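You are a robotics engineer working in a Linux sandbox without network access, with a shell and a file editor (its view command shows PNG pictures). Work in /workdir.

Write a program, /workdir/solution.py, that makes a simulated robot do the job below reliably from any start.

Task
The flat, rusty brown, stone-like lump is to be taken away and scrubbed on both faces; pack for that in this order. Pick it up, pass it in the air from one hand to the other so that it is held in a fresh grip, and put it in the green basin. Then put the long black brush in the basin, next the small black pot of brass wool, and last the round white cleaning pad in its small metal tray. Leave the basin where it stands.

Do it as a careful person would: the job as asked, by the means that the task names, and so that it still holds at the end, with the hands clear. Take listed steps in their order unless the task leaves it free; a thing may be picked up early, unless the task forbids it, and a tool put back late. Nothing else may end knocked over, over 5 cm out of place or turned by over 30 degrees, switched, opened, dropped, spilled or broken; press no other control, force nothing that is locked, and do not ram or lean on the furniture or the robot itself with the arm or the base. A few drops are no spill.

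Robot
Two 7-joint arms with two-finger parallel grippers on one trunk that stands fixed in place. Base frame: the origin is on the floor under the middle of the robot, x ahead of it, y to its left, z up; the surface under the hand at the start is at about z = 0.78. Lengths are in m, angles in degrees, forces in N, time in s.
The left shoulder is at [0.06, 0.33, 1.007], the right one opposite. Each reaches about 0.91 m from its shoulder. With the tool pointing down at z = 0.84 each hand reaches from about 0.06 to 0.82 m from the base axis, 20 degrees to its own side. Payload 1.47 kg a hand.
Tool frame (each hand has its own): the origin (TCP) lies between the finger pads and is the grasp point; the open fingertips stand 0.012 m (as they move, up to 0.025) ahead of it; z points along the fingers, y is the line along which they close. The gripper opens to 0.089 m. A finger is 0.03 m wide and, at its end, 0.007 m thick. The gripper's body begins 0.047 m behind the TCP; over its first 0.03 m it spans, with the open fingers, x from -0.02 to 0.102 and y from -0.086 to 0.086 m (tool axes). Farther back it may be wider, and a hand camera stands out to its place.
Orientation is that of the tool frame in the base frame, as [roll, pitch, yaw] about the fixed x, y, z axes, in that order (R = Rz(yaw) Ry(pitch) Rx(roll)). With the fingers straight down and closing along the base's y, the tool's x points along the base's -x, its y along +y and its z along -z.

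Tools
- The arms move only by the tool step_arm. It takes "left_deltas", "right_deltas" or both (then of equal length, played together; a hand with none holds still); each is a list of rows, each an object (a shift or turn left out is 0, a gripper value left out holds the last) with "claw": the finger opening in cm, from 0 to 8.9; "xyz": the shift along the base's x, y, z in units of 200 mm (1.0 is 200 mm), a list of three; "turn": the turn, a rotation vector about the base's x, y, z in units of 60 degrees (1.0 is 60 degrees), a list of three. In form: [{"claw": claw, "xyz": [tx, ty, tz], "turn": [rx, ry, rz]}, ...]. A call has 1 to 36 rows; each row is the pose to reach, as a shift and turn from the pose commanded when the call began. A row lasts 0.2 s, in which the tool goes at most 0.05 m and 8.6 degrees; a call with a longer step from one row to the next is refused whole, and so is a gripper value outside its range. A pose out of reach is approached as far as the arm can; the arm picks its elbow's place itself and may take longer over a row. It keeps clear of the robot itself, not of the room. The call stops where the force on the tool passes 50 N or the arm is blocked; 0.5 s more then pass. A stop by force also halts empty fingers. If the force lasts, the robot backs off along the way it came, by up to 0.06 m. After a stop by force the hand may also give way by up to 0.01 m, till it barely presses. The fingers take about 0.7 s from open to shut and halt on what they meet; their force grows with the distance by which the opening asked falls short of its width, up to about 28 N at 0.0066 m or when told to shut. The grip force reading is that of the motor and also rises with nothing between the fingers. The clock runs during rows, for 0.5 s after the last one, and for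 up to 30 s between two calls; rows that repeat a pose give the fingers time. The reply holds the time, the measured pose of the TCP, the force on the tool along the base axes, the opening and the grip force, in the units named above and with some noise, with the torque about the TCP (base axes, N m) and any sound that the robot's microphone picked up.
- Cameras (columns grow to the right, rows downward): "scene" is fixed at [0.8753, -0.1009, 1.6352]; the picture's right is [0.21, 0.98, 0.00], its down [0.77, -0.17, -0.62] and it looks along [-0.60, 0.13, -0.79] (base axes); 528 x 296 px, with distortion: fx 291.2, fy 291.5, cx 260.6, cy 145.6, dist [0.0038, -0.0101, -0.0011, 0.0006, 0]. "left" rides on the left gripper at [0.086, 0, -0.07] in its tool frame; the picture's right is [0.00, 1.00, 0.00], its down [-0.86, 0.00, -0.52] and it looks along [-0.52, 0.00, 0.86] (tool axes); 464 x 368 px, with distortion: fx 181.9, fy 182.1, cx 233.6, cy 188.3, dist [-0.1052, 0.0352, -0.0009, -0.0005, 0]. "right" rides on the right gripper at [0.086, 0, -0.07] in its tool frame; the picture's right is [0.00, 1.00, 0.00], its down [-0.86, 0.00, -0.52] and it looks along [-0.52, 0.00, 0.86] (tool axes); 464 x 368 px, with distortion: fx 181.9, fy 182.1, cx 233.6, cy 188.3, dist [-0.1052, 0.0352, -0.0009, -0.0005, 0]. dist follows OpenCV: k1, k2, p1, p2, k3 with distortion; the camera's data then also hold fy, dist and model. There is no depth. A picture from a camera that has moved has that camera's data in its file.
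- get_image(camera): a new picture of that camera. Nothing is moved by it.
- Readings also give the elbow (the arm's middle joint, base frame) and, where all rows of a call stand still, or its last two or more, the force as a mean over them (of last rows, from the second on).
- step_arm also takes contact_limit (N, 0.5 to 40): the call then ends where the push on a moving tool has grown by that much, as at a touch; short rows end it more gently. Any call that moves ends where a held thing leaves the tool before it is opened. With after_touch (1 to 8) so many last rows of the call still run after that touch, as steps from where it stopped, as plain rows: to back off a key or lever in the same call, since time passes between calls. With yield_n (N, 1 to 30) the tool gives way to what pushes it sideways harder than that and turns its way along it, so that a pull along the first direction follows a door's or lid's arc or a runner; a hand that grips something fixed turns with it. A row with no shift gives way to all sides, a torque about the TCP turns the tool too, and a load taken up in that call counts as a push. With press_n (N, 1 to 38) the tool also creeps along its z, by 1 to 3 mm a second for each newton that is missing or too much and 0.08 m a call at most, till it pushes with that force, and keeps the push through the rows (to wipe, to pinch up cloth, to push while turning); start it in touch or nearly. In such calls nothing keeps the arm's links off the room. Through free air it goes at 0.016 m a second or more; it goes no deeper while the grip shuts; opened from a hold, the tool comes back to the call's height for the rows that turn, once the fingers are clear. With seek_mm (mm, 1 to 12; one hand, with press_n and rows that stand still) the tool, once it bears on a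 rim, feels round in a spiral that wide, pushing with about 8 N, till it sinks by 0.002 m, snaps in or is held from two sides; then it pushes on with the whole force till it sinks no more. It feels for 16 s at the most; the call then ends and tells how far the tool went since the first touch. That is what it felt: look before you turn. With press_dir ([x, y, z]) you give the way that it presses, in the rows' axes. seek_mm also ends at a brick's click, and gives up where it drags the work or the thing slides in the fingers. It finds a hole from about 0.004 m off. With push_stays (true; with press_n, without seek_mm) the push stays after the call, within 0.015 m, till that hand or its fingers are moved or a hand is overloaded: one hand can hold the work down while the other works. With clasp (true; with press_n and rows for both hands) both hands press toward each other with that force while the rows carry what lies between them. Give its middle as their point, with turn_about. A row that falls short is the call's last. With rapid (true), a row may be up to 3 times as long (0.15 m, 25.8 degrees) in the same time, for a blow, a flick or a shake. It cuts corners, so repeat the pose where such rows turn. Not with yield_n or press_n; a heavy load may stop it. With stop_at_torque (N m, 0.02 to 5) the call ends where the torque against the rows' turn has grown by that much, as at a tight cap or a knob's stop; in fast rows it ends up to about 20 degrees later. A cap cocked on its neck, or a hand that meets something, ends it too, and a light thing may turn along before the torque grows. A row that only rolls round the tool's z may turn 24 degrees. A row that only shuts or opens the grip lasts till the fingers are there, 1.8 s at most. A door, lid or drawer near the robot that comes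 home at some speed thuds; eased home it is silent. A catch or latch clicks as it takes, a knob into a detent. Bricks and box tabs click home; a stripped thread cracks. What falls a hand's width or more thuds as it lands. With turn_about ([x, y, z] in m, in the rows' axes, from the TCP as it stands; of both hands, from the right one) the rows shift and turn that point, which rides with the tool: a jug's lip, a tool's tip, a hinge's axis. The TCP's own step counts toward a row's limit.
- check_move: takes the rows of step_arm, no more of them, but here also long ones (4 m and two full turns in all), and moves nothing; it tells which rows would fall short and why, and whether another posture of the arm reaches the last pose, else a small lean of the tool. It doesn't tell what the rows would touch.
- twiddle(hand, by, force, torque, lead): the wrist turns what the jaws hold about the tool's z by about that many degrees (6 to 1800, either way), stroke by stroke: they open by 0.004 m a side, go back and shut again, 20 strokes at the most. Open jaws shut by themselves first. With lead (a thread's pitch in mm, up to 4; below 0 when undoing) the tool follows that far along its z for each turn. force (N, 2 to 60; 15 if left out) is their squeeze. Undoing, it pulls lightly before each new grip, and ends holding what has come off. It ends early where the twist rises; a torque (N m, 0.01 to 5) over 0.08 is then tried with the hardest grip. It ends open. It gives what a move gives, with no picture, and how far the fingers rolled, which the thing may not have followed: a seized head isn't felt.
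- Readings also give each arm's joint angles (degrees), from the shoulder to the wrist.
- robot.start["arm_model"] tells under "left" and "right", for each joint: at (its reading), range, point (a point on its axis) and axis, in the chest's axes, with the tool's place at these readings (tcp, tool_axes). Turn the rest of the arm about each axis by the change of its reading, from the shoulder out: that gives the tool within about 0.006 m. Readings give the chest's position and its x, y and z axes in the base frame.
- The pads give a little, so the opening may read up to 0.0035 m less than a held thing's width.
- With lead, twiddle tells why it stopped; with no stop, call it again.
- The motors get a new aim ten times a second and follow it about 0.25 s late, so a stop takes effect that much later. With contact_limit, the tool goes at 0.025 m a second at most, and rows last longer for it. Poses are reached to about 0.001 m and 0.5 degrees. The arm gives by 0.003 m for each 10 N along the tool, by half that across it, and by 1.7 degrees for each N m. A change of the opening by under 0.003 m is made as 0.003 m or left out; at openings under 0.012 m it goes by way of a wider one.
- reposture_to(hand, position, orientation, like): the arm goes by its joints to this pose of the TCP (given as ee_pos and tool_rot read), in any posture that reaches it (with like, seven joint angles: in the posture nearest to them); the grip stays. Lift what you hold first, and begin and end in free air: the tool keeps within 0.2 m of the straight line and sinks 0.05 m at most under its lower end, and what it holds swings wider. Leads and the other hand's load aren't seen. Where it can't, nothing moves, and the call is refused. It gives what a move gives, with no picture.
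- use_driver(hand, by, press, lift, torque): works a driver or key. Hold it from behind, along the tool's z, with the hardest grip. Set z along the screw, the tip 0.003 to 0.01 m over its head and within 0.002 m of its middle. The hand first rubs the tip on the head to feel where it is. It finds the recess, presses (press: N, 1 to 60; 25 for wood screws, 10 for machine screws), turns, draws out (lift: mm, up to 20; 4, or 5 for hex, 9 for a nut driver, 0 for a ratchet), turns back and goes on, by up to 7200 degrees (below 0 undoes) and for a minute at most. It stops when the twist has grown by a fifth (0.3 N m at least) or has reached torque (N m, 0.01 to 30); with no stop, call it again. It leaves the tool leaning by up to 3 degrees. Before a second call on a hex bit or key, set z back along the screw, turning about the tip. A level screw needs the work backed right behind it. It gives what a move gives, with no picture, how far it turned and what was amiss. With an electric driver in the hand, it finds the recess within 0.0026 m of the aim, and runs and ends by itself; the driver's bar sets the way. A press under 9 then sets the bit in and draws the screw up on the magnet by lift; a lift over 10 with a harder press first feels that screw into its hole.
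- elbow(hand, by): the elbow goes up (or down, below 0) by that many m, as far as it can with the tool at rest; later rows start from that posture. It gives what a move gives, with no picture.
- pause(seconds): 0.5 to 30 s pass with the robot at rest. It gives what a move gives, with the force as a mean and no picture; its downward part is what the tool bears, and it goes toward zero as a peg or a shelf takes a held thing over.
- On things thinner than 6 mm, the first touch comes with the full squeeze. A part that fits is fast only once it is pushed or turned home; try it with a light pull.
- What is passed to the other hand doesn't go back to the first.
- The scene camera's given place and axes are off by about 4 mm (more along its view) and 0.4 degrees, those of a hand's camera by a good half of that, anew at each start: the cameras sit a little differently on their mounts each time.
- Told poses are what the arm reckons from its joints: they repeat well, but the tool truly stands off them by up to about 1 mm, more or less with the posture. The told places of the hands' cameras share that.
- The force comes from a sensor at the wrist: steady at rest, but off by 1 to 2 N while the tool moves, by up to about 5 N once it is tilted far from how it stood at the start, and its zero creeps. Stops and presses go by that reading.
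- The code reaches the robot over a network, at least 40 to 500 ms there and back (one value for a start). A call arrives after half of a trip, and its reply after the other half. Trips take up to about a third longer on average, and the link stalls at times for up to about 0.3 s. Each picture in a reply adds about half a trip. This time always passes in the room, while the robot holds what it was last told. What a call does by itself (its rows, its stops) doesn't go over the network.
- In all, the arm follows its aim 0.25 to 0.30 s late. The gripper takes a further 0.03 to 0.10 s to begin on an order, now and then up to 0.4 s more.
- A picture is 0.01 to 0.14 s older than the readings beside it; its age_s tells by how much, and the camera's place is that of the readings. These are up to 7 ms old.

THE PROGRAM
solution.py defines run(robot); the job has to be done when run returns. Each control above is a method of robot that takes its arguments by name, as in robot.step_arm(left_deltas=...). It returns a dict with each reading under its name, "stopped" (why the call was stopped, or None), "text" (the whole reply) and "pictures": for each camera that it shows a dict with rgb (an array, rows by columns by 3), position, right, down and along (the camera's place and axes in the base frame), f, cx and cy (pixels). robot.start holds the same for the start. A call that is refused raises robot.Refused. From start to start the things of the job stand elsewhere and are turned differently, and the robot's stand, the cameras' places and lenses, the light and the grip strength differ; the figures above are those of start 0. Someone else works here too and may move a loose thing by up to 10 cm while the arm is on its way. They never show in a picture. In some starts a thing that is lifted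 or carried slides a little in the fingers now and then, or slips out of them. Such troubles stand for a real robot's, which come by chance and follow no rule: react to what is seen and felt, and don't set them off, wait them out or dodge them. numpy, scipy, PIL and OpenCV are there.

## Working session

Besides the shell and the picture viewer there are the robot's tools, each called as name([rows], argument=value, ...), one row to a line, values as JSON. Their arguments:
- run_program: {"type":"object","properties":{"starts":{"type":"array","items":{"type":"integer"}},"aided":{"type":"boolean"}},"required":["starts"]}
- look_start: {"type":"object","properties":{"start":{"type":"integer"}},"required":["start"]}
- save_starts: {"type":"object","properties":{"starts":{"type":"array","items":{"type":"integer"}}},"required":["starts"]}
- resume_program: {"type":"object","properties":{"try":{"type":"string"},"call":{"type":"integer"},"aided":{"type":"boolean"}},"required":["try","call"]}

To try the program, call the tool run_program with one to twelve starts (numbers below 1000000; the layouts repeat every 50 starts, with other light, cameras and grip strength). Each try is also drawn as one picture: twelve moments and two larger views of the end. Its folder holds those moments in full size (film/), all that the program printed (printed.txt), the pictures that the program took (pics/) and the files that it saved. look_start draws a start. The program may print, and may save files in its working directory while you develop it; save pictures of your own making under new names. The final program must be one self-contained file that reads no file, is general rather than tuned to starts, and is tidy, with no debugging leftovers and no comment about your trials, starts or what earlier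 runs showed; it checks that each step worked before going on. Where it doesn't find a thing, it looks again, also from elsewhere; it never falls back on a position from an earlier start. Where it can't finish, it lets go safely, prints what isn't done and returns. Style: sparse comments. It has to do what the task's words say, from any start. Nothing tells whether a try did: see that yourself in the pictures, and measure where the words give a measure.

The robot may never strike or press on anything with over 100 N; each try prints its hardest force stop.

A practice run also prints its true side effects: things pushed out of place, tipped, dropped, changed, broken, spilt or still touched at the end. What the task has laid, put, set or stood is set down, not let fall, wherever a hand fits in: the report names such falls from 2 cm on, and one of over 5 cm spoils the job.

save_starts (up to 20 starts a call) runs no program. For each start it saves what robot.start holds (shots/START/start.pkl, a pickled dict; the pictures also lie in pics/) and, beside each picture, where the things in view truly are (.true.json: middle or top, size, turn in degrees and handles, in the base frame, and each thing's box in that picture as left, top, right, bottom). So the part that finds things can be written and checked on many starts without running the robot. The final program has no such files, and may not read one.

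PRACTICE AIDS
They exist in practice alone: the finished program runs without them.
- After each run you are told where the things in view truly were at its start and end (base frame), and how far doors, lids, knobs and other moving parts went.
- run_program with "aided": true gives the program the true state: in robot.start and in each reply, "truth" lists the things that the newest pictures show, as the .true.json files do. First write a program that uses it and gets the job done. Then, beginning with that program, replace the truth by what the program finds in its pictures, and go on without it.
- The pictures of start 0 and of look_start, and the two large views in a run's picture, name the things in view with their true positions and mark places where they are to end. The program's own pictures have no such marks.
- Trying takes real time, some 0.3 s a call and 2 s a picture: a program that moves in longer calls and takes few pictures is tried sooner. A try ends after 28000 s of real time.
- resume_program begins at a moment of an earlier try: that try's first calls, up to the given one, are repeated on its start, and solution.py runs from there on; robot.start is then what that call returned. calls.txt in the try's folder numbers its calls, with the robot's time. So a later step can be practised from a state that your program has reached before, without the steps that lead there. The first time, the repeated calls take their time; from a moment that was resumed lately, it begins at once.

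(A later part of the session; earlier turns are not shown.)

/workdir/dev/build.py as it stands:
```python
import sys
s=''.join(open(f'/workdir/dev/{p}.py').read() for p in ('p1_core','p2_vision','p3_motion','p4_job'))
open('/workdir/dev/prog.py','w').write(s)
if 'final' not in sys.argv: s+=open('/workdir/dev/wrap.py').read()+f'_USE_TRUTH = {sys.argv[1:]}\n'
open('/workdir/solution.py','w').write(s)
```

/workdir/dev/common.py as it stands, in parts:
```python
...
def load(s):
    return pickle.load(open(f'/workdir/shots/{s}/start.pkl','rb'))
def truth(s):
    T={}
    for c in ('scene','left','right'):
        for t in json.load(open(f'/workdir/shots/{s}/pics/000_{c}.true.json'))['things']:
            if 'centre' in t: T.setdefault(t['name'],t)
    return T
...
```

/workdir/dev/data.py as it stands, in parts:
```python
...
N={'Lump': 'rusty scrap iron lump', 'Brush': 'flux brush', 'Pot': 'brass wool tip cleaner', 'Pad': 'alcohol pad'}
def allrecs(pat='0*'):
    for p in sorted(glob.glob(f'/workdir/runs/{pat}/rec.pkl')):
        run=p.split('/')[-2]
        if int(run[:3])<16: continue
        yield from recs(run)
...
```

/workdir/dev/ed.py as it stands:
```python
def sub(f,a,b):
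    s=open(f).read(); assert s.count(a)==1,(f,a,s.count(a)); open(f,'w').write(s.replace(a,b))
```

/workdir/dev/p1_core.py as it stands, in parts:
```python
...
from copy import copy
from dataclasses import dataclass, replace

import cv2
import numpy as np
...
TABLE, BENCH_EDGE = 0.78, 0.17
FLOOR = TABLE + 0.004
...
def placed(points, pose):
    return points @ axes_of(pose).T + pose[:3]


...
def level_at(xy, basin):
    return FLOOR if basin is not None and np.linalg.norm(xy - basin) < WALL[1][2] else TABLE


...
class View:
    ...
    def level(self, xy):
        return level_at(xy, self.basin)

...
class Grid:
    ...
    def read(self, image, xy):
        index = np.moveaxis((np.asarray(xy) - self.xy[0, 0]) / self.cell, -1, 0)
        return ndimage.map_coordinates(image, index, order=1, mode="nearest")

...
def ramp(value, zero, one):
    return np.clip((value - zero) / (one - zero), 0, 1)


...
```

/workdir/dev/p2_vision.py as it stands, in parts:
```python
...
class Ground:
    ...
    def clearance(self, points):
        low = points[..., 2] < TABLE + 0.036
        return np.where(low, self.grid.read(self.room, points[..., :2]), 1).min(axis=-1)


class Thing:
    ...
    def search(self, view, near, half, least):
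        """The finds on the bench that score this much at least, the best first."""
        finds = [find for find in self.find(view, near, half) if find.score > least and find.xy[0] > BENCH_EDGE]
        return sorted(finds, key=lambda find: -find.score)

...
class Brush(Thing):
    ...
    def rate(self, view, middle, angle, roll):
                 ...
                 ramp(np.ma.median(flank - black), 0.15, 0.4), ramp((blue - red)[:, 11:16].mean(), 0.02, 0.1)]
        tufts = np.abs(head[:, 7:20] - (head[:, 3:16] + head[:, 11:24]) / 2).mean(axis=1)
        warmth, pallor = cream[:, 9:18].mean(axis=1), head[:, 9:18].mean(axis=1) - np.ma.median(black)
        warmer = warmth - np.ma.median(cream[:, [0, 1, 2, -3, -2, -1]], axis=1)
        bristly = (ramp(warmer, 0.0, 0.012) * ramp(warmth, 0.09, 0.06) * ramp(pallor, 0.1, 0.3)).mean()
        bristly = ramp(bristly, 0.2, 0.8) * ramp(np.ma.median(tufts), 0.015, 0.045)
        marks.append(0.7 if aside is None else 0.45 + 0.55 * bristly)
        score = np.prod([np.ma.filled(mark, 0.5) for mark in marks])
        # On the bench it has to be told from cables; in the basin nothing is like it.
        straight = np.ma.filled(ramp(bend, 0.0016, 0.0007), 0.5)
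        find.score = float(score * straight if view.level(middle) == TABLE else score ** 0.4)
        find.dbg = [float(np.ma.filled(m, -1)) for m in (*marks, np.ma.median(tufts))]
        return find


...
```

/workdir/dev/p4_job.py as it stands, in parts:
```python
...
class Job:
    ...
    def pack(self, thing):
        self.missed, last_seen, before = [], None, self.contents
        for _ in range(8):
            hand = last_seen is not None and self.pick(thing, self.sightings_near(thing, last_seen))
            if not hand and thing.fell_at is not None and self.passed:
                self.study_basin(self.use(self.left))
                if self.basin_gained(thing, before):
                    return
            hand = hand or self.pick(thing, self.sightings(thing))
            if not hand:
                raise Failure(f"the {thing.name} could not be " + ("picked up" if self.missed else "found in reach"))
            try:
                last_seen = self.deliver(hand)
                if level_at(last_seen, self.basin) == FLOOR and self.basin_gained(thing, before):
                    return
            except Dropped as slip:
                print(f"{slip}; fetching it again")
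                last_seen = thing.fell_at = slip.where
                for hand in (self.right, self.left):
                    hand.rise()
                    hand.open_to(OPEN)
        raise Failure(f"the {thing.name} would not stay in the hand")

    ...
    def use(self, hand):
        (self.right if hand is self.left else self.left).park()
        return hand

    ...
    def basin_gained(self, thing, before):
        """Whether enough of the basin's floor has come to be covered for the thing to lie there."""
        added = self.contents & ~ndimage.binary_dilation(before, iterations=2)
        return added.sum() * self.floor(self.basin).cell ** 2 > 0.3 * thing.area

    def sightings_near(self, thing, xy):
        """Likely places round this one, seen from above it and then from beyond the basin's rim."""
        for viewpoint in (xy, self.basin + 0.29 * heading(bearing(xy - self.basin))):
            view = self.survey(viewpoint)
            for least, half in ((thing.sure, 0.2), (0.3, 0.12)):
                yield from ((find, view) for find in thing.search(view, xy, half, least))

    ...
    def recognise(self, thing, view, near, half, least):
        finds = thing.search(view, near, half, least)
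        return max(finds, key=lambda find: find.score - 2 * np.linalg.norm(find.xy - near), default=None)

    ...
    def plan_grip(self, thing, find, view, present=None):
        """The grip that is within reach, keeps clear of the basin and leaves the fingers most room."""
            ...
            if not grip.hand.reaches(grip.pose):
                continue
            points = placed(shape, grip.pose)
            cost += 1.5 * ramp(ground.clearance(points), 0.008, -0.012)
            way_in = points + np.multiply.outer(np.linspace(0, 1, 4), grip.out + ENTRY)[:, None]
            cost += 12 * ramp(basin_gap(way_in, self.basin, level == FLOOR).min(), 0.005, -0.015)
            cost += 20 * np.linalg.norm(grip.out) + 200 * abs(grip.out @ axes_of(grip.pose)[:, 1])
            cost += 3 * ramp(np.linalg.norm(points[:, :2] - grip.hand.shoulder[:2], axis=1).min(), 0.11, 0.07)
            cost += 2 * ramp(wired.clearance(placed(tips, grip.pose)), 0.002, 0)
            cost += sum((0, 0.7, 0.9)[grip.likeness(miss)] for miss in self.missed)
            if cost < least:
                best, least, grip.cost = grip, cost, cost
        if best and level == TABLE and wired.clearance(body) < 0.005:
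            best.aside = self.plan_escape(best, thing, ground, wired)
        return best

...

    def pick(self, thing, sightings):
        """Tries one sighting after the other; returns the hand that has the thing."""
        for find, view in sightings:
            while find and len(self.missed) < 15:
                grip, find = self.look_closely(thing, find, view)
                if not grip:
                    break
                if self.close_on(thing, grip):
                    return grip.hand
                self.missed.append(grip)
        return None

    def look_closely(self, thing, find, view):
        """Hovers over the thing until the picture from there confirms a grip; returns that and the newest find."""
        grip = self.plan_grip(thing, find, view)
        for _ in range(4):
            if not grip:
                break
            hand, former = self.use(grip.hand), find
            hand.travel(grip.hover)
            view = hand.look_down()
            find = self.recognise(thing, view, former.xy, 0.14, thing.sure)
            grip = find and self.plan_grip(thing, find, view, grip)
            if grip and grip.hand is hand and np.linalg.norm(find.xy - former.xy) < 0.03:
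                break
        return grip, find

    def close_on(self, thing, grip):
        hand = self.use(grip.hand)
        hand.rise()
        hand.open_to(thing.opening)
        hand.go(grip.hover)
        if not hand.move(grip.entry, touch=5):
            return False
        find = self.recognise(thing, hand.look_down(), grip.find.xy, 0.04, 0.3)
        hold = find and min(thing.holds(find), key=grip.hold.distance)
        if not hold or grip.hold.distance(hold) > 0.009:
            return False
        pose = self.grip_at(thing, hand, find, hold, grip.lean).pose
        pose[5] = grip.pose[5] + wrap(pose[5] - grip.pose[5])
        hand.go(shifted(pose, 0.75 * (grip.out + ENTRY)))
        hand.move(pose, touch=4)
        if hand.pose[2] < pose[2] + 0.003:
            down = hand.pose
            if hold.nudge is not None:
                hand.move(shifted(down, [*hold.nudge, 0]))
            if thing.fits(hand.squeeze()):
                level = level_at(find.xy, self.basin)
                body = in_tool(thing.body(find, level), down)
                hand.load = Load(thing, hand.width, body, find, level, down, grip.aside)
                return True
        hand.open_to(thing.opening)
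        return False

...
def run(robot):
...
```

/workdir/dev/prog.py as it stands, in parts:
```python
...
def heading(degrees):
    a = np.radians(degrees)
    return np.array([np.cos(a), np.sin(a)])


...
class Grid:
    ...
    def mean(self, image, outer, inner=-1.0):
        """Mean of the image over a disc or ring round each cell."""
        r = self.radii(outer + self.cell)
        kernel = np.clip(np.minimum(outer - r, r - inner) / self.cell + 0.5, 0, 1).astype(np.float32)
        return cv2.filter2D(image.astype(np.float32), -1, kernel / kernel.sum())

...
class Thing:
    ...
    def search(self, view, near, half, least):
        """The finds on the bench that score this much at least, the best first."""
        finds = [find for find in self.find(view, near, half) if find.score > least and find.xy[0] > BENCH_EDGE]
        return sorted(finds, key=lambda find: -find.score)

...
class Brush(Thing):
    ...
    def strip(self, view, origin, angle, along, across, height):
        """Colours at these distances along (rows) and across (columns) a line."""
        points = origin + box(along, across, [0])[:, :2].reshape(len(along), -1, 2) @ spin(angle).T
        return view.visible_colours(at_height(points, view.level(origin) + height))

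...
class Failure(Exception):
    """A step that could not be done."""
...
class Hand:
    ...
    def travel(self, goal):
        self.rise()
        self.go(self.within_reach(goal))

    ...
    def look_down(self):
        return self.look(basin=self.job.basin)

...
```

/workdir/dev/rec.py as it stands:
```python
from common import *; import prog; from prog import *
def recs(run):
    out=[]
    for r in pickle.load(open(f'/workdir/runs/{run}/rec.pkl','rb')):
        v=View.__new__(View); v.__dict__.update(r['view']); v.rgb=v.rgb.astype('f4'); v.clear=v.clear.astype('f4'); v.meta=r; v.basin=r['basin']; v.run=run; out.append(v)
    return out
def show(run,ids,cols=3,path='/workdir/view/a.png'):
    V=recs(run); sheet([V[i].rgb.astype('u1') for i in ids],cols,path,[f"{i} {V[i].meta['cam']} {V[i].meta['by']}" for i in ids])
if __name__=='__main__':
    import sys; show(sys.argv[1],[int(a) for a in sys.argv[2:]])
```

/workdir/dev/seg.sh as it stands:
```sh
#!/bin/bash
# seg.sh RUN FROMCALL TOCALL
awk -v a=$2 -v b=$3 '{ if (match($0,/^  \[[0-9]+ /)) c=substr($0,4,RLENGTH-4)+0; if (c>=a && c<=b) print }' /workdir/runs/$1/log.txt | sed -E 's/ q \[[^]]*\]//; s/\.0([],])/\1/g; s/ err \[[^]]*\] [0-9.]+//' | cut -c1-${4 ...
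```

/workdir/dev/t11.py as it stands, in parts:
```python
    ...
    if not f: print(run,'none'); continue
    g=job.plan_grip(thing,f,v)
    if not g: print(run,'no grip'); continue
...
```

```bash
cd /workdir/dev; ./seg.sh 028_start141 75 125 150 | grep -v "^  pic"; python rec.py 028_start141 15 16 17 18 19 20
```

```text
  [75 170s] l [0.351, 0.063, 0.935] [0, 0, 15]  w 0.0195 F [-0.1, -0.1, 0]  
  find black brush pic 17 none [0.29, -0.059, 0.789]
  [77 174s] l [0.748, 0.163, 1.023] [21, -5, -14]  w 0.0195 F [0.2, -0.1, -0.5]  
  find black brush pic 18 none [0.29, -0.059, 0.789]
  [80 180s] l [0.453, 0.125, 1.023] [19, -10, -28]  w 0.0885 F [0.2, -0.2, -0.2]  
  find black brush pic 19 score 0.67 [0.582, 0.258] ang 0 roll 0 ERR [292, 316.7] yaw 162.1 tilt 0
  grip ('left', [0.629, 0.258, 0.809], [25, 0, 0], 'cost 3.84', ('ASIDE', [-0.026, 0.015, 0]))
  [82 184s] l [0.587, 0.258, 0.935] [25, 0, 0]  w 0.0885 F [0.4, -0.2, -0.4]  
  find black brush pic 20 none [0.29, -0.059, 0.789]
  [84 188s] l [0.32, 0.47, 1.1] [0, 0, 28]  w 0.0885 F [0, -0.1, -0.2]  
  [85 192s] r [0.597, -0.23, 1.023] [22, 4, 11]  w 0.0888 F [0.7, -0.9, 0.1]  
  find black brush pic 21 none [0.29, -0.059, 0.789]
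  [87 197s] r [0.32, -0.47, 1.1] [0, 0, -28]  w 0.0888 F [0.5, -0.3, -0.3]  
  [88 200s] l [0.297, 0.306, 1.023] [22, -2, -6]  w 0.0885 F [0.5, -0.1, -0.3]  
  find black brush pic 22 none [0.29, -0.059, 0.789]
  find black brush pic 23 score 0.70 [0.345, 0.037] ang 222 roll 0 ERR [54.8, 96.2] yaw 24.1 tilt 0
  find black brush pic 23 score 0.69 [0.296, -0.062] ang 198 roll 0 ERR [5.7, -3.4] yaw -0.1 tilt 0
  find black brush pic 23 score 0.60 [0.529, 0.327] ang 180 roll 0 ERR [239, 386.3] yaw -18.3 tilt 0
  grip None
  grip ('left', [0.26, -0.074, 0.808], [14, 5, 18], 'cost 0.99', ('ASIDE', [0.026, -0.015, 0]))
  [91 207s] l [0.235, -0.082, 0.935] [14, 5, 18]  w 0.0885 F [0.1, -0.1, -0.5]  
  find black brush pic 24 score 1.00 [0.29, -0.059] ang 198 roll 0 ERR [0.4, -0.1] yaw 0.1 tilt 0
  find black brush pic 24 score 0.63 [0.331, 0.047] ang 351 roll 0 ERR [41.3, 105.8] yaw 153.1 tilt 0
  find black brush pic 24 score 0.57 [0.312, 0.038] ang 198 roll 0 ERR [21.7, 96.8] yaw -0.0 tilt 0
  grip ('left', [0.255, -0.071, 0.808], [14, 5, 18], 'cost 0.99', False)
CLOSE_ON black brush
  [94 211s] l [0.23, -0.079, 0.935] [14, 5, 18]  w 0.0204 F [0, -0.4, -0.2]  
  [95 216s] l [0.255, -0.071, 0.848] [14, 5, 18] T w 0.0204 F [0.1, -0.1, -0.4] IN [21, 0, 67] tilt 0 yaw 180 
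  find black brush pic 25 score 0.77 [0.283, 0.06] ang 171 roll 0 ERR [-7.1, 119.1] yaw -27.5 tilt 0
  find black brush pic 25 score 0.50 [0.291, -0.059] ang 199 roll 0 ERR [0.9, 0.2] yaw 0.7 tilt 0
  grip ('left', [0.241, -0.075, 0.808], [14, 5, 18], 'cost 1.92', False)
  [97 219s] l [0.255, -0.071, 0.935] [14, 5, 18]  w 0.0204 F [0.4, -0.4, -0.4]  
  [98 220s] l [0.217, -0.083, 0.935] [14, 5, 18]  w 0.0204 F [0.2, -0.3, -0.4]  
  find black brush pic 26 score 0.95 [0.29, -0.059] ang 198 roll 0 ERR [-0.2, 0.1] yaw -0.2 tilt 0
  find black brush pic 26 score 0.61 [0.326, 0.046] ang 346 roll 0 ERR [36, 105.1] yaw 148.2 tilt 0
  grip ('left', [0.241, -0.075, 0.808], [14, 5, 18], 'cost 1.49', False)
CLOSE_ON black brush
  [100 223s] l [0.216, -0.083, 0.935] [14, 5, 18]  w 0.0204 F [0.1, -0.3, -0.3]  
  [101 228s] l [0.241, -0.075, 0.848] [14, 5, 18] T w 0.0204 F [-0.1, -0.1, -0.3] IN [34, 1, 71] tilt 0 yaw 180 
  find black brush pic 27 score 0.50 [0.29, -0.059] ang 198 roll 0 ERR [0.2, 0.2] yaw 0.4 tilt 0
  find black brush pic 27 score 0.42 [0.285, 0.072] ang 166 roll 0 ERR [-4.9, 130.8] yaw -31.9 tilt 0
  [103 230s] l [0.241, -0.075, 0.838] [14, 5, 18]  w 0.0204 F [0, -0.4, -0.4] IN [37, 0, 61] tilt 0 yaw 180 
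  [104 234s] l [0.241, -0.075, 0.808] [14, 5, 18] T w 0.0204 F [0.2, -0.1, 0.4] IN [45, 0, 33] tilt 0 yaw 179 
  squeeze left 0.012 21.1 [0.5, -1.7, 2.2]
  [107 237s] l [0.239, -0.08, 0.849] [14, 5, 19]  w 0.012 F [0, 0, -0.7] IN [45, -0, 32] tilt 0 yaw 179 
  [108 240s] l [0.239, -0.08, 0.995] [14, 5, 19]  w 0.012 F [0.1, -0.2, -0.6] IN [44, 0, 33] tilt 0 yaw 179 
PUT_IN_BASIN black brush
  place [0.326, 0.179, 0.813] [-7, -14, -116] rel [-0.036, 0.004] room 0.01
  SLID call 109 t 240-246 left black brush [44, 0, 33] -> [44, 0, 35] tilt 0 -> 13 z 0.965 w 0.012 
  [110 250s] l [0.326, 0.179, 0.995] [-7, -14, -116]  w 0.012 F [-0.4, 0.2, 0.4] IN [45, 0, 35] tilt 3 yaw 180 
  follow False
  [112 252s] l [0.326, 0.179, 0.995] [-7, -14, -116]  w 0.012 F [-0.3, 0, 0.5] IN [44, 0, 35] tilt 4 yaw 180 
  [113 259s] l [0.326, 0.179, 0.858] [-7, -14, -116] T w 0.012 F [-0.1, 0.2, 0.3] IN [44, 0, 35] tilt 3 yaw 180 
  [114 264s] l [0.326, 0.179, 0.801] [-7, -14, -116] T w 0.012 F [-0.3, 0.4, 1.3] IN [45, 0, 31] tilt 0 yaw 180 stopped in row 20 (left hand): the for
  [116 267s] l [0.326, 0.178, 0.935] [-6, -13, -116]  w 0.0201 F [-0.4, 0.1, 0.4]  
  [117 271s] l [0.324, 0.14, 1.02] [0, 0, -36]  w 0.0201 F [-0.2, -0.2, 0.2]  
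  basin [0.34, 0.128] [0, -2] taken cm2 64.4
  gained True 13.4
PACK pot of brass wool
PICK pot of brass wool
  find pot of brass wool pic 30 score 0.91 [0.542, 0.128] ang 0 roll 0.0 ERR [1.7, -2.2] yaw -90.0 tilt 0
  grip ('left', [0.542, 0.128, 0.812], [0, 0, 0], 'cost 2.60', ('ASIDE', [0.007, -0.007, 0]))
  [120 275s] l [0.542, 0.128, 0.935] [0, 0, 0]  w 0.0201 F [-0.1, -0.2, 0.2]  
  find pot of brass wool pic 31 score 0.99 [0.543, 0.131] ang 0 roll 0.0 ERR [2.7, 0.8] yaw -90.0 tilt 0
  grip ('left', [0.543, 0.131, 0.812], [0, 0, 10], 'cost 0.81', False)
CLOSE_ON pot of brass wool
  [123 279s] l [0.543, 0.131, 0.935] [0, 0, 10]  w 0.0861 F [0, -0.5, -0.1]  
  [124 284s] l [0.543, 0.131, 0.852] [0, 0, 10] T w 0.0861 F [0.1, -0.1, -0.2] IN [-2, 0, 57] tilt 0 yaw 80 
  find pot of brass wool pic 32 score 0.96 [0.543, 0.13] ang 0 roll 0.0 ERR [2.7, -0.2] yaw -90.0 tilt 0
```

View /workdir/view/a.png

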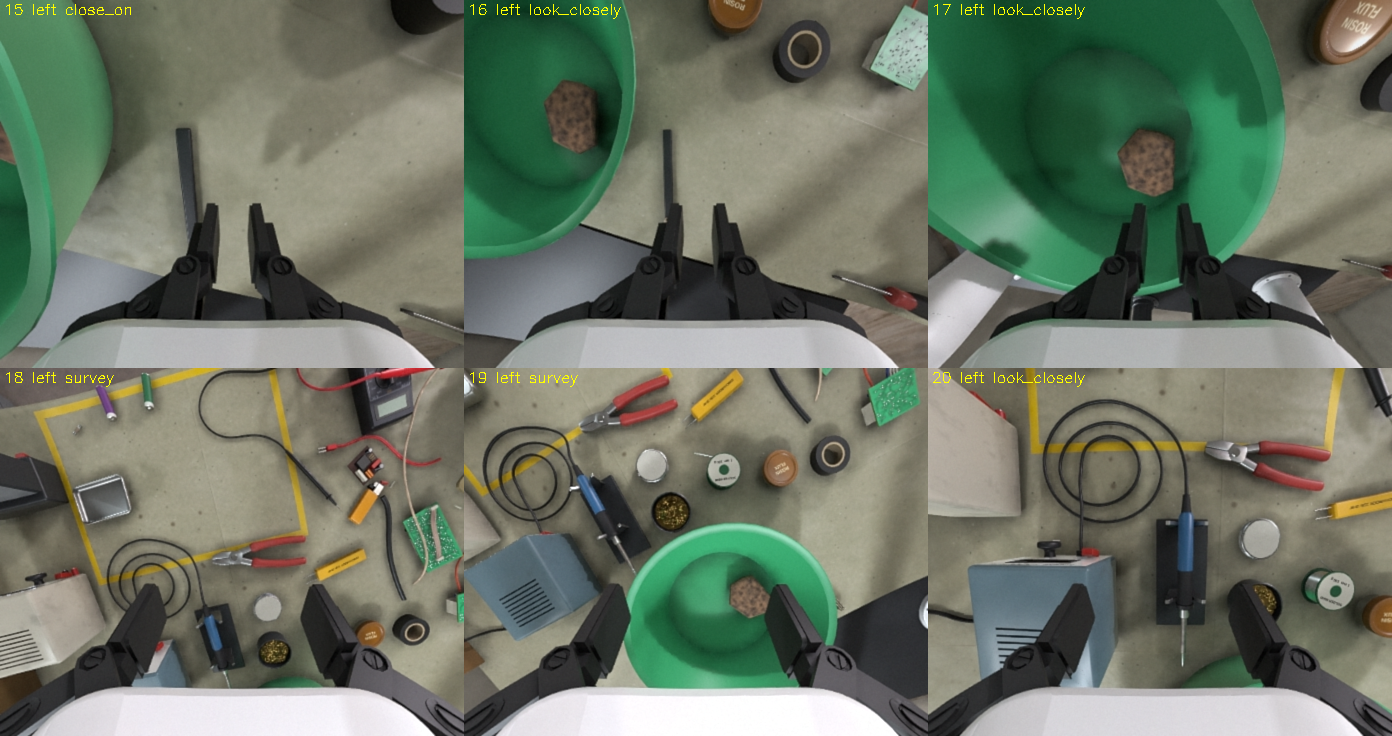

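```bash
cd /workdir/dev; python - <<'E'
from ed import sub
s=open('p4_job.py').read()
a=s.index('    def pick(self'); b=s.index('    def close_on')
s=s[:a]+'''    def pick(self, thing, sightings):
        """Tries one sighting after the other; returns the hand that has the thing."""
        for find, view in sightings:
            grip = self.look_closely(thing, self.plan_grip(thing, find, view))
            while grip:
                if self.close_on(thing, grip):
                    return grip.hand
                self.missed.append(grip)
                if len(self.missed) > 15:
                    raise Failure(f"the {thing.name} could not be picked up")
                grip = self.look_closely(thing, grip)
                if not grip:
                    return self.pick(thing, chain(self.sightings_near(thing, self.missed[-1].find.xy), sightings))
        return None

    def look_closely(self, thing, grip):
        """Hovers over a grip, and plans it anew until the picture from there bears it out."""
        for _ in range(4):
            if not grip:
                break
            hand, former = self.use(grip.hand), grip.find
            hand.travel(grip.hover)
            view = hand.look_down()
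            find = self.recognise(thing, view, former.xy, 0.14, thing.sure)
            grip = find and self.plan_grip(thing, find, view, grip)
            if grip and grip.hand is hand and np.linalg.norm(find.xy - former.xy) < 0.03:
                break
        return grip

'''+s[b:]
open('p4_job.py','w').write(s)
sub('p1_core.py','from dataclasses import dataclass, replace\n','from dataclasses import dataclass\nfrom itertools import chain\n')
sub('p4_job.py','''            cost += 2 * ramp(wired.clearance(placed(tips, grip.pose)), 0.002, 0)
''','''            cost += 2 * ramp(wired.clearance(placed(tips, grip.pose)), 0.002, 0) if present else 0
''')
sub('p4_job.py','''                if level_at(last_seen, self.basin) == FLOOR and self.basin_gained(thing, before):
                    return
''','''                if level_at(last_seen, self.basin) == FLOOR:
                    if self.basin_gained(thing, before):
                        return
                    thing.fell_at = last_seen
''')
sub('p2_vision.py','''        """The finds on the bench that score this much at least, the best first."""
        finds = [find for find in self.find(view, near, half) if find.score > least and find.xy[0] > BENCH_EDGE]
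''','''        """The finds that score this much at least, the best first. Only what has fallen is sought in the basin."""
        finds = [find for find in self.find(view, near, half)
                 if find.score > least and find.xy[0] > BENCH_EDGE and np.abs(find.xy - near).max() < half + 0.02
                 and (self.fell_at is not None or view.level(find.xy) == TABLE)]
''')
sub('t11.py','g=job.plan_grip(thing,f,v)','g=job.plan_grip(thing,f,v); g=g and job.plan_grip(thing,f,v,g)')
E
grep -n "replace(" p*.py; python build.py; cat t8.py t9.py
```

```text
from data import *
b=Brush(); b.may_have_tumbled=lambda xy: True
R=[]
for v in allrecs('01[89]*'):
    t=v.truth.get(N['Brush'])
    if v.meta['by']=='study_basin' and v.meta['thing']=='Brush' and t and t['foot_top_z'][0]<.786:
        F=b.search(v,v.basin,.1,-1); f=F[0]
        R.append((round(f.score,2),v.run,v.id,((f.xy-t['centre'][:2])*1000).round().tolist(),round(wrap(f.angle-t['yaw'])),f.roll,np.round(f.dbg,2).tolist()))
for r in sorted(R): print(r)
from data import *
import sys
for d in sorted(glob.glob(f'/workdir/runs/{sys.argv[1]}*')):
    run=d.split('/')[-1]; V=recs(run); lines=open(d+'/log.txt').read().splitlines()
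    for k,l in enumerate(lines):
        if l.startswith('FELL'):
            i=next(int(m.split()[1]) for m in lines[k:] if m.startswith('  pic'))
            v=V[i]; t=eval(l[5:]); c=np.array(t['centre'][:2]); th=getattr(prog,v.meta['thing'])()
            th.fell_at=np.array(eval(lines[k-1][lines[k-1].index('['):lines[k-1].index(']')+1])[:2])
            F=th.search(v,th.fell_at,.2,.2)
            print(run[-3:],i,v.meta['thing'],t['yaw'],t['tilt'],[(round(f.score,2),((f.xy-c)*1000).round().astype(int).tolist(),round(wrap(f.angle-t['yaw'])),f.roll) for f in F[:3]], np.round(getattr(F[0],'dbg',0),2).tolist() if F else '')
```

```bash
cd /workdir/dev; cat data.py; cat > t12.py <<'E'
from data import *
b=Brush(); b.fell_at=np.zeros(2); b.may_have_tumbled=lambda xy: True
R=[]; n=0
import random; random.seed(0)
V=[v for v in allrecs('02[5-8]*') if v.basin is not None and v.meta['cam']!='scene' and v.meta['thing']=='Brush' and v.in_basin.sum()>5000]
random.shuffle(V)
for v in V[:110]:
    t=v.truth.get(N['Brush']) or v.meta['known'].get(N['Brush'])
    for f in b.search(v,v.basin,.1,.3):
        if v.level(f.xy)!=FLOOR: continue
        true=np.linalg.norm(f.xy-t['centre'][:2])<0.02
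        tail=f.xy-0.075*heading(f.angle)
        br,red,blue=b.strip(v,tail,f.angle,np.linspace(0.006,0.102,17),np.linspace(-0.002,0.002,5),0.006)
        R.append((true,round(f.score,2),v.run[:3],v.run[9:],v.id,v.meta['by'],f.roll,np.round(np.ma.filled(np.percentile(red.mean(axis=1).filled(0),[20,50,80]),0),2).tolist(),round(float(blue.mean()),2),round(float(br.mean()),1)))
pickle.dump(R,open('/tmp/r12.pkl','wb'))
for r in sorted(R)[::-1][:60]: print(*r)
E
time python t12.py
```

```text
from rec import *
import glob
N={'Lump': 'rusty scrap iron lump', 'Brush': 'flux brush', 'Pot': 'brass wool tip cleaner', 'Pad': 'alcohol pad'}
def allrecs(pat='0*'):
    for p in sorted(glob.glob(f'/workdir/runs/{pat}/rec.pkl')):
        run=p.split('/')[-2]
        if int(run[:3])<16: continue
        yield from recs(run)
def startviews(cams=('scene',)):
    for s in range(50):
        st=load(s); T=truth(s)
        for c in cams:
            v=View(st['pictures'][c],basin=np.array(T['basin']['centre'][:2])); v.truth=T; v.run=f'shot{s}'; v.id=c; v.meta=dict(by='start',cam=c,known=T,thing=None); yield v
True 1.0 028 164 13 study_basin 0 [-0.11, -0.1, -0.1] 0.1 3.9
True 1.0 028 138 13 study_basin 0 [-0.15, -0.12, -0.1] 0.08 3.7
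True 1.0 028 107 13 study_basin 0 [-0.15, -0.13, -0.09] 0.08 3.9
True 1.0 027 139 13 study_basin 0 [-0.14, -0.11, -0.1] 0.08 3.9
True 1.0 027 133 13 study_basin 0 [-0.14, -0.11, -0.11] 0.08 3.8
True 1.0 027 121 16 study_basin 0 [-0.15, -0.14, -0.12] 0.07 3.8
True 1.0 027 117 13 study_basin 0 [-0.16, -0.15, -0.13] 0.07 3.6
True 1.0 027 109 15 study_basin 0 [-0.14, -0.12, -0.11] 0.08 3.7
True 1.0 026 133 23 study_basin 90 [-0.66, -0.62, -0.57] -0.16 3.8
True 1.0 026 133 20 look_closely 90 [-0.21, -0.2, -0.18] 0.03 3.8
True 1.0 026 133 20 look_closely 90 [-0.26, -0.23, -0.19] 0.01 3.8
True 1.0 026 133 19 survey 90 [-0.35, -0.32, -0.31] -0.05 3.8
True 1.0 026 133 19 survey 90 [-0.36, -0.33, -0.32] -0.05 3.9
True 1.0 026 131 26 study_basin 0 [-0.12, -0.11, -0.1] 0.08 3.8
True 0.99 027 142 16 study_basin 0 [-0.14, -0.11, -0.09] 0.09 3.8
True 0.96 025 129 13 look_closely 0 [-0.22, -0.07, -0.06] 0.08 4.2
True 0.94 028 164 13 study_basin -90 [-0.33, -0.2, -0.16] 0.02 3.9
True 0.94 025 129 24 look_closely 0 [-0.21, -0.06, -0.05] 0.1 4.1
True 0.93 025 129 36 look_closely 0 [-0.24, -0.07, -0.05] 0.08 4.2
True 0.92 027 139 13 study_basin 90 [-0.59, -0.57, -0.52] -0.16 4.1
True 0.91 027 133 13 study_basin 90 [-0.58, -0.56, -0.44] -0.15 4.0
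True 0.9 027 142 16 study_basin 90 [-0.65, -0.58, -0.51] -0.16 4.0
True 0.89 028 138 13 study_basin 90 [-0.63, -0.56, -0.42] -0.13 3.9
True 0.89 027 121 16 study_basin -90 [-0.39, -0.21, -0.14] 0.01 3.9
True 0.88 026 124 19 study_basin 0 [-0.15, -0.13, -0.12] 0.07 3.7
True 0.87 026 133 23 study_basin 90 [-0.62, -0.56, -0.06] -0.13 3.8
True 0.87 026 124 19 study_basin 180 [-0.23, -0.21, -0.19] 0.04 3.7
True 0.87 026 124 15 survey -90 [-0.13, -0.1, -0.1] 0.1 3.8
True 0.86 027 109 15 study_basin 90 [-0.57, -0.53, -0.42] -0.12 3.9
True 0.86 025 129 37 look_closely 180 [-0.23, -0.07, -0.06] 0.09 3.9
True 0.86 025 129 34 look_closely 180 [-0.08, -0.07, -0.06] 0.13 3.9
True 0.85 025 129 30 look_closely 0 [-0.09, -0.08, -0.06] 0.13 3.9
True 0.85 025 129 27 close_on 0 [-0.15, -0.08, -0.05] 0.1 3.7
True 0.84 025 129 37 look_closely 180 [-0.08, -0.08, -0.07] 0.13 3.9
True 0.83 026 124 15 survey 180 [-0.11, -0.1, -0.09] 0.11 3.8
True 0.81 025 129 32 look_closely 180 [-0.13, -0.06, -0.05] 0.13 4.1
True 0.8 026 124 17 close_on 180 [-0.15, -0.12, -0.11] 0.1 3.8
True 0.78 025 129 41 look_closely 0 [-0.14, -0.07, -0.05] 0.12 4.2
True 0.77 025 129 15 look_closely 0 [-0.56, -0.06, -0.02] 0.0 4.1
True 0.73 025 129 33 look_closely 180 [-0.09, -0.07, -0.06] 0.13 3.9
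True 0.72 025 129 18 look_closely 0 [-0.54, -0.06, 0.01] -0.01 4.1
True 0.67 025 129 32 look_closely 0 [-0.22, -0.08, -0.05] 0.1 4.1
True 0.65 027 117 13 study_basin -90 [-0.4, -0.2, -0.16] 0.01 3.7
True 0.65 025 129 41 look_closely 180 [-0.1, -0.07, -0.05] 0.14 4.2
True 0.65 025 129 34 look_closely 180 [-0.08, -0.07, -0.06] 0.13 3.9
True 0.65 025 129 33 look_closely 180 [-0.11, -0.07, -0.07] 0.12 3.9
True 0.64 025 129 30 look_closely 180 [-0.09, -0.07, -0.06] 0.13 3.9
True 0.63 025 129 27 close_on 0 [-0.16, -0.12, -0.06] 0.1 3.6
True 0.63 025 129 19 close_on 0 [-0.08, -0.06, 0.04] 0.08 3.8
True 0.62 026 131 26 study_basin 90 [-0.23, -0.15, -0.12] 0.04 3.8
True 0.62 026 124 17 close_on 0 [-0.17, -0.13, -0.11] 0.07 3.7
True 0.62 025 129 13 look_closely 0 [-0.11, -0.07, -0.06] 0.14 4.3
True 0.61 025 129 21 close_on 0 [-0.09, -0.07, 0.06] 0.07 3.9
True 0.59 028 107 13 study_basin 180 [-0.24, -0.22, -0.18] 0.03 3.9
True 0.58 025 129 15 look_closely 90 [-0.44, 0.06, 0.07] 0.02 4.2
True 0.57 025 129 18 look_closely 90 [-0.43, 0.06, 0.08] 0.03 4.2
True 0.55 026 124 15 survey 0 [-0.13, -0.12, -0.11] 0.06 3.8
True 0.55 025 129 36 look_closely 90 [-0.32, 0.03, 0.04] 0.05 4.2
True 0.55 025 129 19 close_on 90 [-0.63, -0.07, -0.03] 0.01 4.1
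True 0.53 025 129 24 look_closely 90 [-0.28, 0.01, 0.04] 0.05 4.1
real	1m8.439s
user	1m6.160s
sys	0m1.336s
```

```bash
cd /workdir/dev; python - <<'E'
import pickle
R=pickle.load(open('/tmp/r12.pkl','rb'))
F=sorted([r for r in R if not r[0]])[::-1]
print(len(F), sum(r[1]>.52 for r in F))
for r in F[:32]: print(*r)
E
```

```text
136 41
False 0.77 026 133 23 study_basin -90 [-0.69, -0.61, -0.57] -0.17 3.9
False 0.72 028 164 13 study_basin 90 [-0.67, -0.13, -0.11] -0.0 4.0
False 0.72 026 131 26 study_basin -90 [-0.71, -0.14, -0.12] -0.03 3.9
False 0.71 028 141 16 look_closely 0 [-0.58, -0.54, -0.44] -0.19 3.8
False 0.71 027 121 16 study_basin 90 [-0.69, -0.14, -0.12] -0.01 4.0
False 0.71 026 133 20 look_closely -90 [-0.68, -0.22, -0.2] -0.06 3.9
False 0.7 025 129 21 close_on -90 [-0.84, 0.0, 0.0] -0.24 4.2
False 0.69 028 138 13 study_basin 180 [-0.28, -0.23, -0.18] 0.02 3.7
False 0.66 028 107 13 study_basin 180 [-0.29, -0.25, -0.23] 0.01 3.9
False 0.66 027 142 16 study_basin 180 [-0.25, -0.2, -0.17] 0.03 3.7
False 0.64 025 125 47 look_closely 0 [-0.49, -0.4, -0.15] -0.15 3.7
False 0.64 025 125 44 look_closely 0 [-0.26, -0.18, -0.04] -0.03 3.7
False 0.63 028 120 10 look_closely 0 [-1.01, 0.07, 0.12] -0.15 4.4
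False 0.63 025 125 12 survey -90 [-0.66, -0.39, -0.25] -0.17 4.3
False 0.62 027 139 13 study_basin 180 [-0.25, -0.22, -0.19] 0.02 3.8
False 0.61 027 133 13 study_basin 90 [-0.65, -0.12, -0.11] 0.0 4.0
False 0.61 025 129 19 close_on 0 [-0.61, -0.08, 0.12] -0.11 4.2
False 0.61 025 129 19 close_on -90 [-0.9, 0.0, 0.0] -0.28 4.1
False 0.61 025 129 19 close_on -90 [-0.96, 0.0, 0.0] -0.28 4.1
False 0.61 025 125 12 survey -90 [-0.71, -0.48, -0.21] -0.17 4.3
False 0.6 028 141 16 look_closely 0 [-0.63, -0.56, -0.07] -0.17 3.8
False 0.6 025 129 21 close_on 0 [-0.59, -0.07, 0.12] -0.11 4.2
False 0.58 027 139 13 study_basin -90 [-0.68, -0.62, -0.57] -0.2 4.1
False 0.58 027 117 13 study_basin 180 [-0.28, -0.23, -0.2] 0.01 3.6
False 0.58 027 109 15 study_basin 0 [-0.16, -0.12, -0.11] 0.04 3.8
False 0.58 025 129 27 close_on -90 [-0.97, -0.88, 0.0] -0.28 4.1
False 0.58 025 129 23 close_on -90 [-0.98, -0.81, 0.0] -0.27 4.2
False 0.57 027 117 13 study_basin 90 [-0.75, -0.53, -0.33] -0.15 3.8
False 0.57 026 131 26 study_basin 0 [-0.89, -0.03, 0.08] -0.16 4.4
False 0.56 026 132 30 survey 0 [-0.61, -0.11, -0.03] -0.16 4.4
False 0.56 026 124 17 close_on 0 [-0.49, -0.09, 0.06] -0.08 4.2
False 0.56 025 129 21 close_on 0 [-0.86, -0.04, 0.12] -0.13 4.1
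```

```bash
cd /workdir/dev; python - <<'E'
from ed import sub
sub('p2_vision.py','''        # On the bench it has to be told from cables; in the basin nothing is like it.
        straight = np.ma.filled(ramp(bend, 0.0016, 0.0007), 0.5)
        find.score = float(score * straight if view.level(middle) == TABLE else score ** 0.4)
        find.dbg = [float(np.ma.filled(m, -1)) for m in (*marks, np.ma.median(tufts))]
''','''        # On the bench it has to be told from cables, in the basin only from shadows.
        if view.level(middle) == TABLE:
            score *= ramp(bend, 0.0016, 0.0007)
        else:
            score = score ** 0.4 * (ramp(red, -0.6, -0.35) * ramp(blue - red, 0.03, 0.1))[:, 12:15].mean()
        find.score = float(np.ma.filled(score, 0))
''')
E
python build.py; python t12.py | awk '{print $2,$3,$4,$5,$6,$7}' | head -40 | tr '\n' ';'; python - <<'E'
import pickle
R=pickle.load(open('/tmp/r12.pkl','rb'))
F=sorted([r for r in R if not r[0]])[::-1]
print(len(F), sum(r[1]>.52 for r in F))
for r in F[:14]: print(*r)
E
```

```text
1.0 028 164 13 study_basin 0;1.0 028 138 13 study_basin 0;1.0 028 107 13 study_basin 0;1.0 027 139 13 study_basin 0;1.0 027 133 13 study_basin 0;1.0 027 121 16 study_basin 0;1.0 027 117 13 study_basin 0;1.0 027 109 15 study_basin 0;1.0 026 133 20 look_closely 90;1.0 026 131 26 study_basin 0;0.99 027 142 16 study_basin 0;0.99 026 133 20 look_closely 90;0.98 026 133 19 survey 90;0.97 026 133 19 survey 90;0.93 028 164 13 study_basin -90;0.89 027 121 16 study_basin -90;0.88 026 124 19 study_basin 0;0.87 026 124 19 study_basin 180;0.87 026 124 15 survey -90;0.86 025 129 34 look_closely 180;0.86 025 129 24 look_closely 0;0.85 025 129 30 look_closely 0;0.85 025 129 27 close_on 0;0.85 025 129 13 look_closely 0;0.84 025 129 37 look_closely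 180;0.83 026 124 15 survey 180;0.83 025 129 36 look_closely 0;0.82 025 129 37 look_closely 180;0.81 027 139 13 study_basin 180;0.8 028 138 13 study_basin -90;0.8 026 124 17 close_on 180;0.8 025 129 32 look_closely 180;0.76 025 129 41 look_closely 0;0.74 027 109 15 study_basin 180;0.73 025 129 33 look_closely 180;0.72 027 133 13 study_basin -90;0.72 026 133 23 study_basin 90;0.65 027 142 16 study_basin -90;0.65 025 129 41 look_closely 180;0.65 025 129 34 look_closely 180;24 6
False 0.69 028 138 13 study_basin 180 [-0.28, -0.23, -0.18] 0.02 3.7
False 0.66 028 107 13 study_basin 180 [-0.29, -0.25, -0.23] 0.01 3.9
False 0.66 027 142 16 study_basin 180 [-0.25, -0.2, -0.17] 0.03 3.7
False 0.62 027 139 13 study_basin 180 [-0.25, -0.22, -0.19] 0.02 3.8
False 0.6 027 133 13 study_basin 180 [-0.26, -0.19, -0.16] 0.04 3.8
False 0.58 027 117 13 study_basin 180 [-0.28, -0.23, -0.2] 0.01 3.6
False 0.51 026 133 20 look_closely 90 [-0.24, -0.21, -0.2] 0.02 3.8
False 0.51 026 131 26 study_basin -90 [-0.71, -0.14, -0.12] -0.03 3.9
False 0.49 028 164 13 study_basin 90 [-0.67, -0.13, -0.11] -0.0 4.0
False 0.49 027 121 16 study_basin 90 [-0.69, -0.14, -0.12] -0.01 4.0
False 0.49 027 109 15 study_basin 0 [-0.16, -0.12, -0.11] 0.04 3.8
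False 0.42 025 125 44 look_closely 0 [-0.26, -0.18, -0.04] -0.03 3.7
False 0.39 028 164 13 study_basin 90 [-0.6, -0.41, -0.36] -0.12 4.1
False 0.38 027 111 9 survey 90 [-0.34, 0.0, 0.0] -0.16 4.2
```

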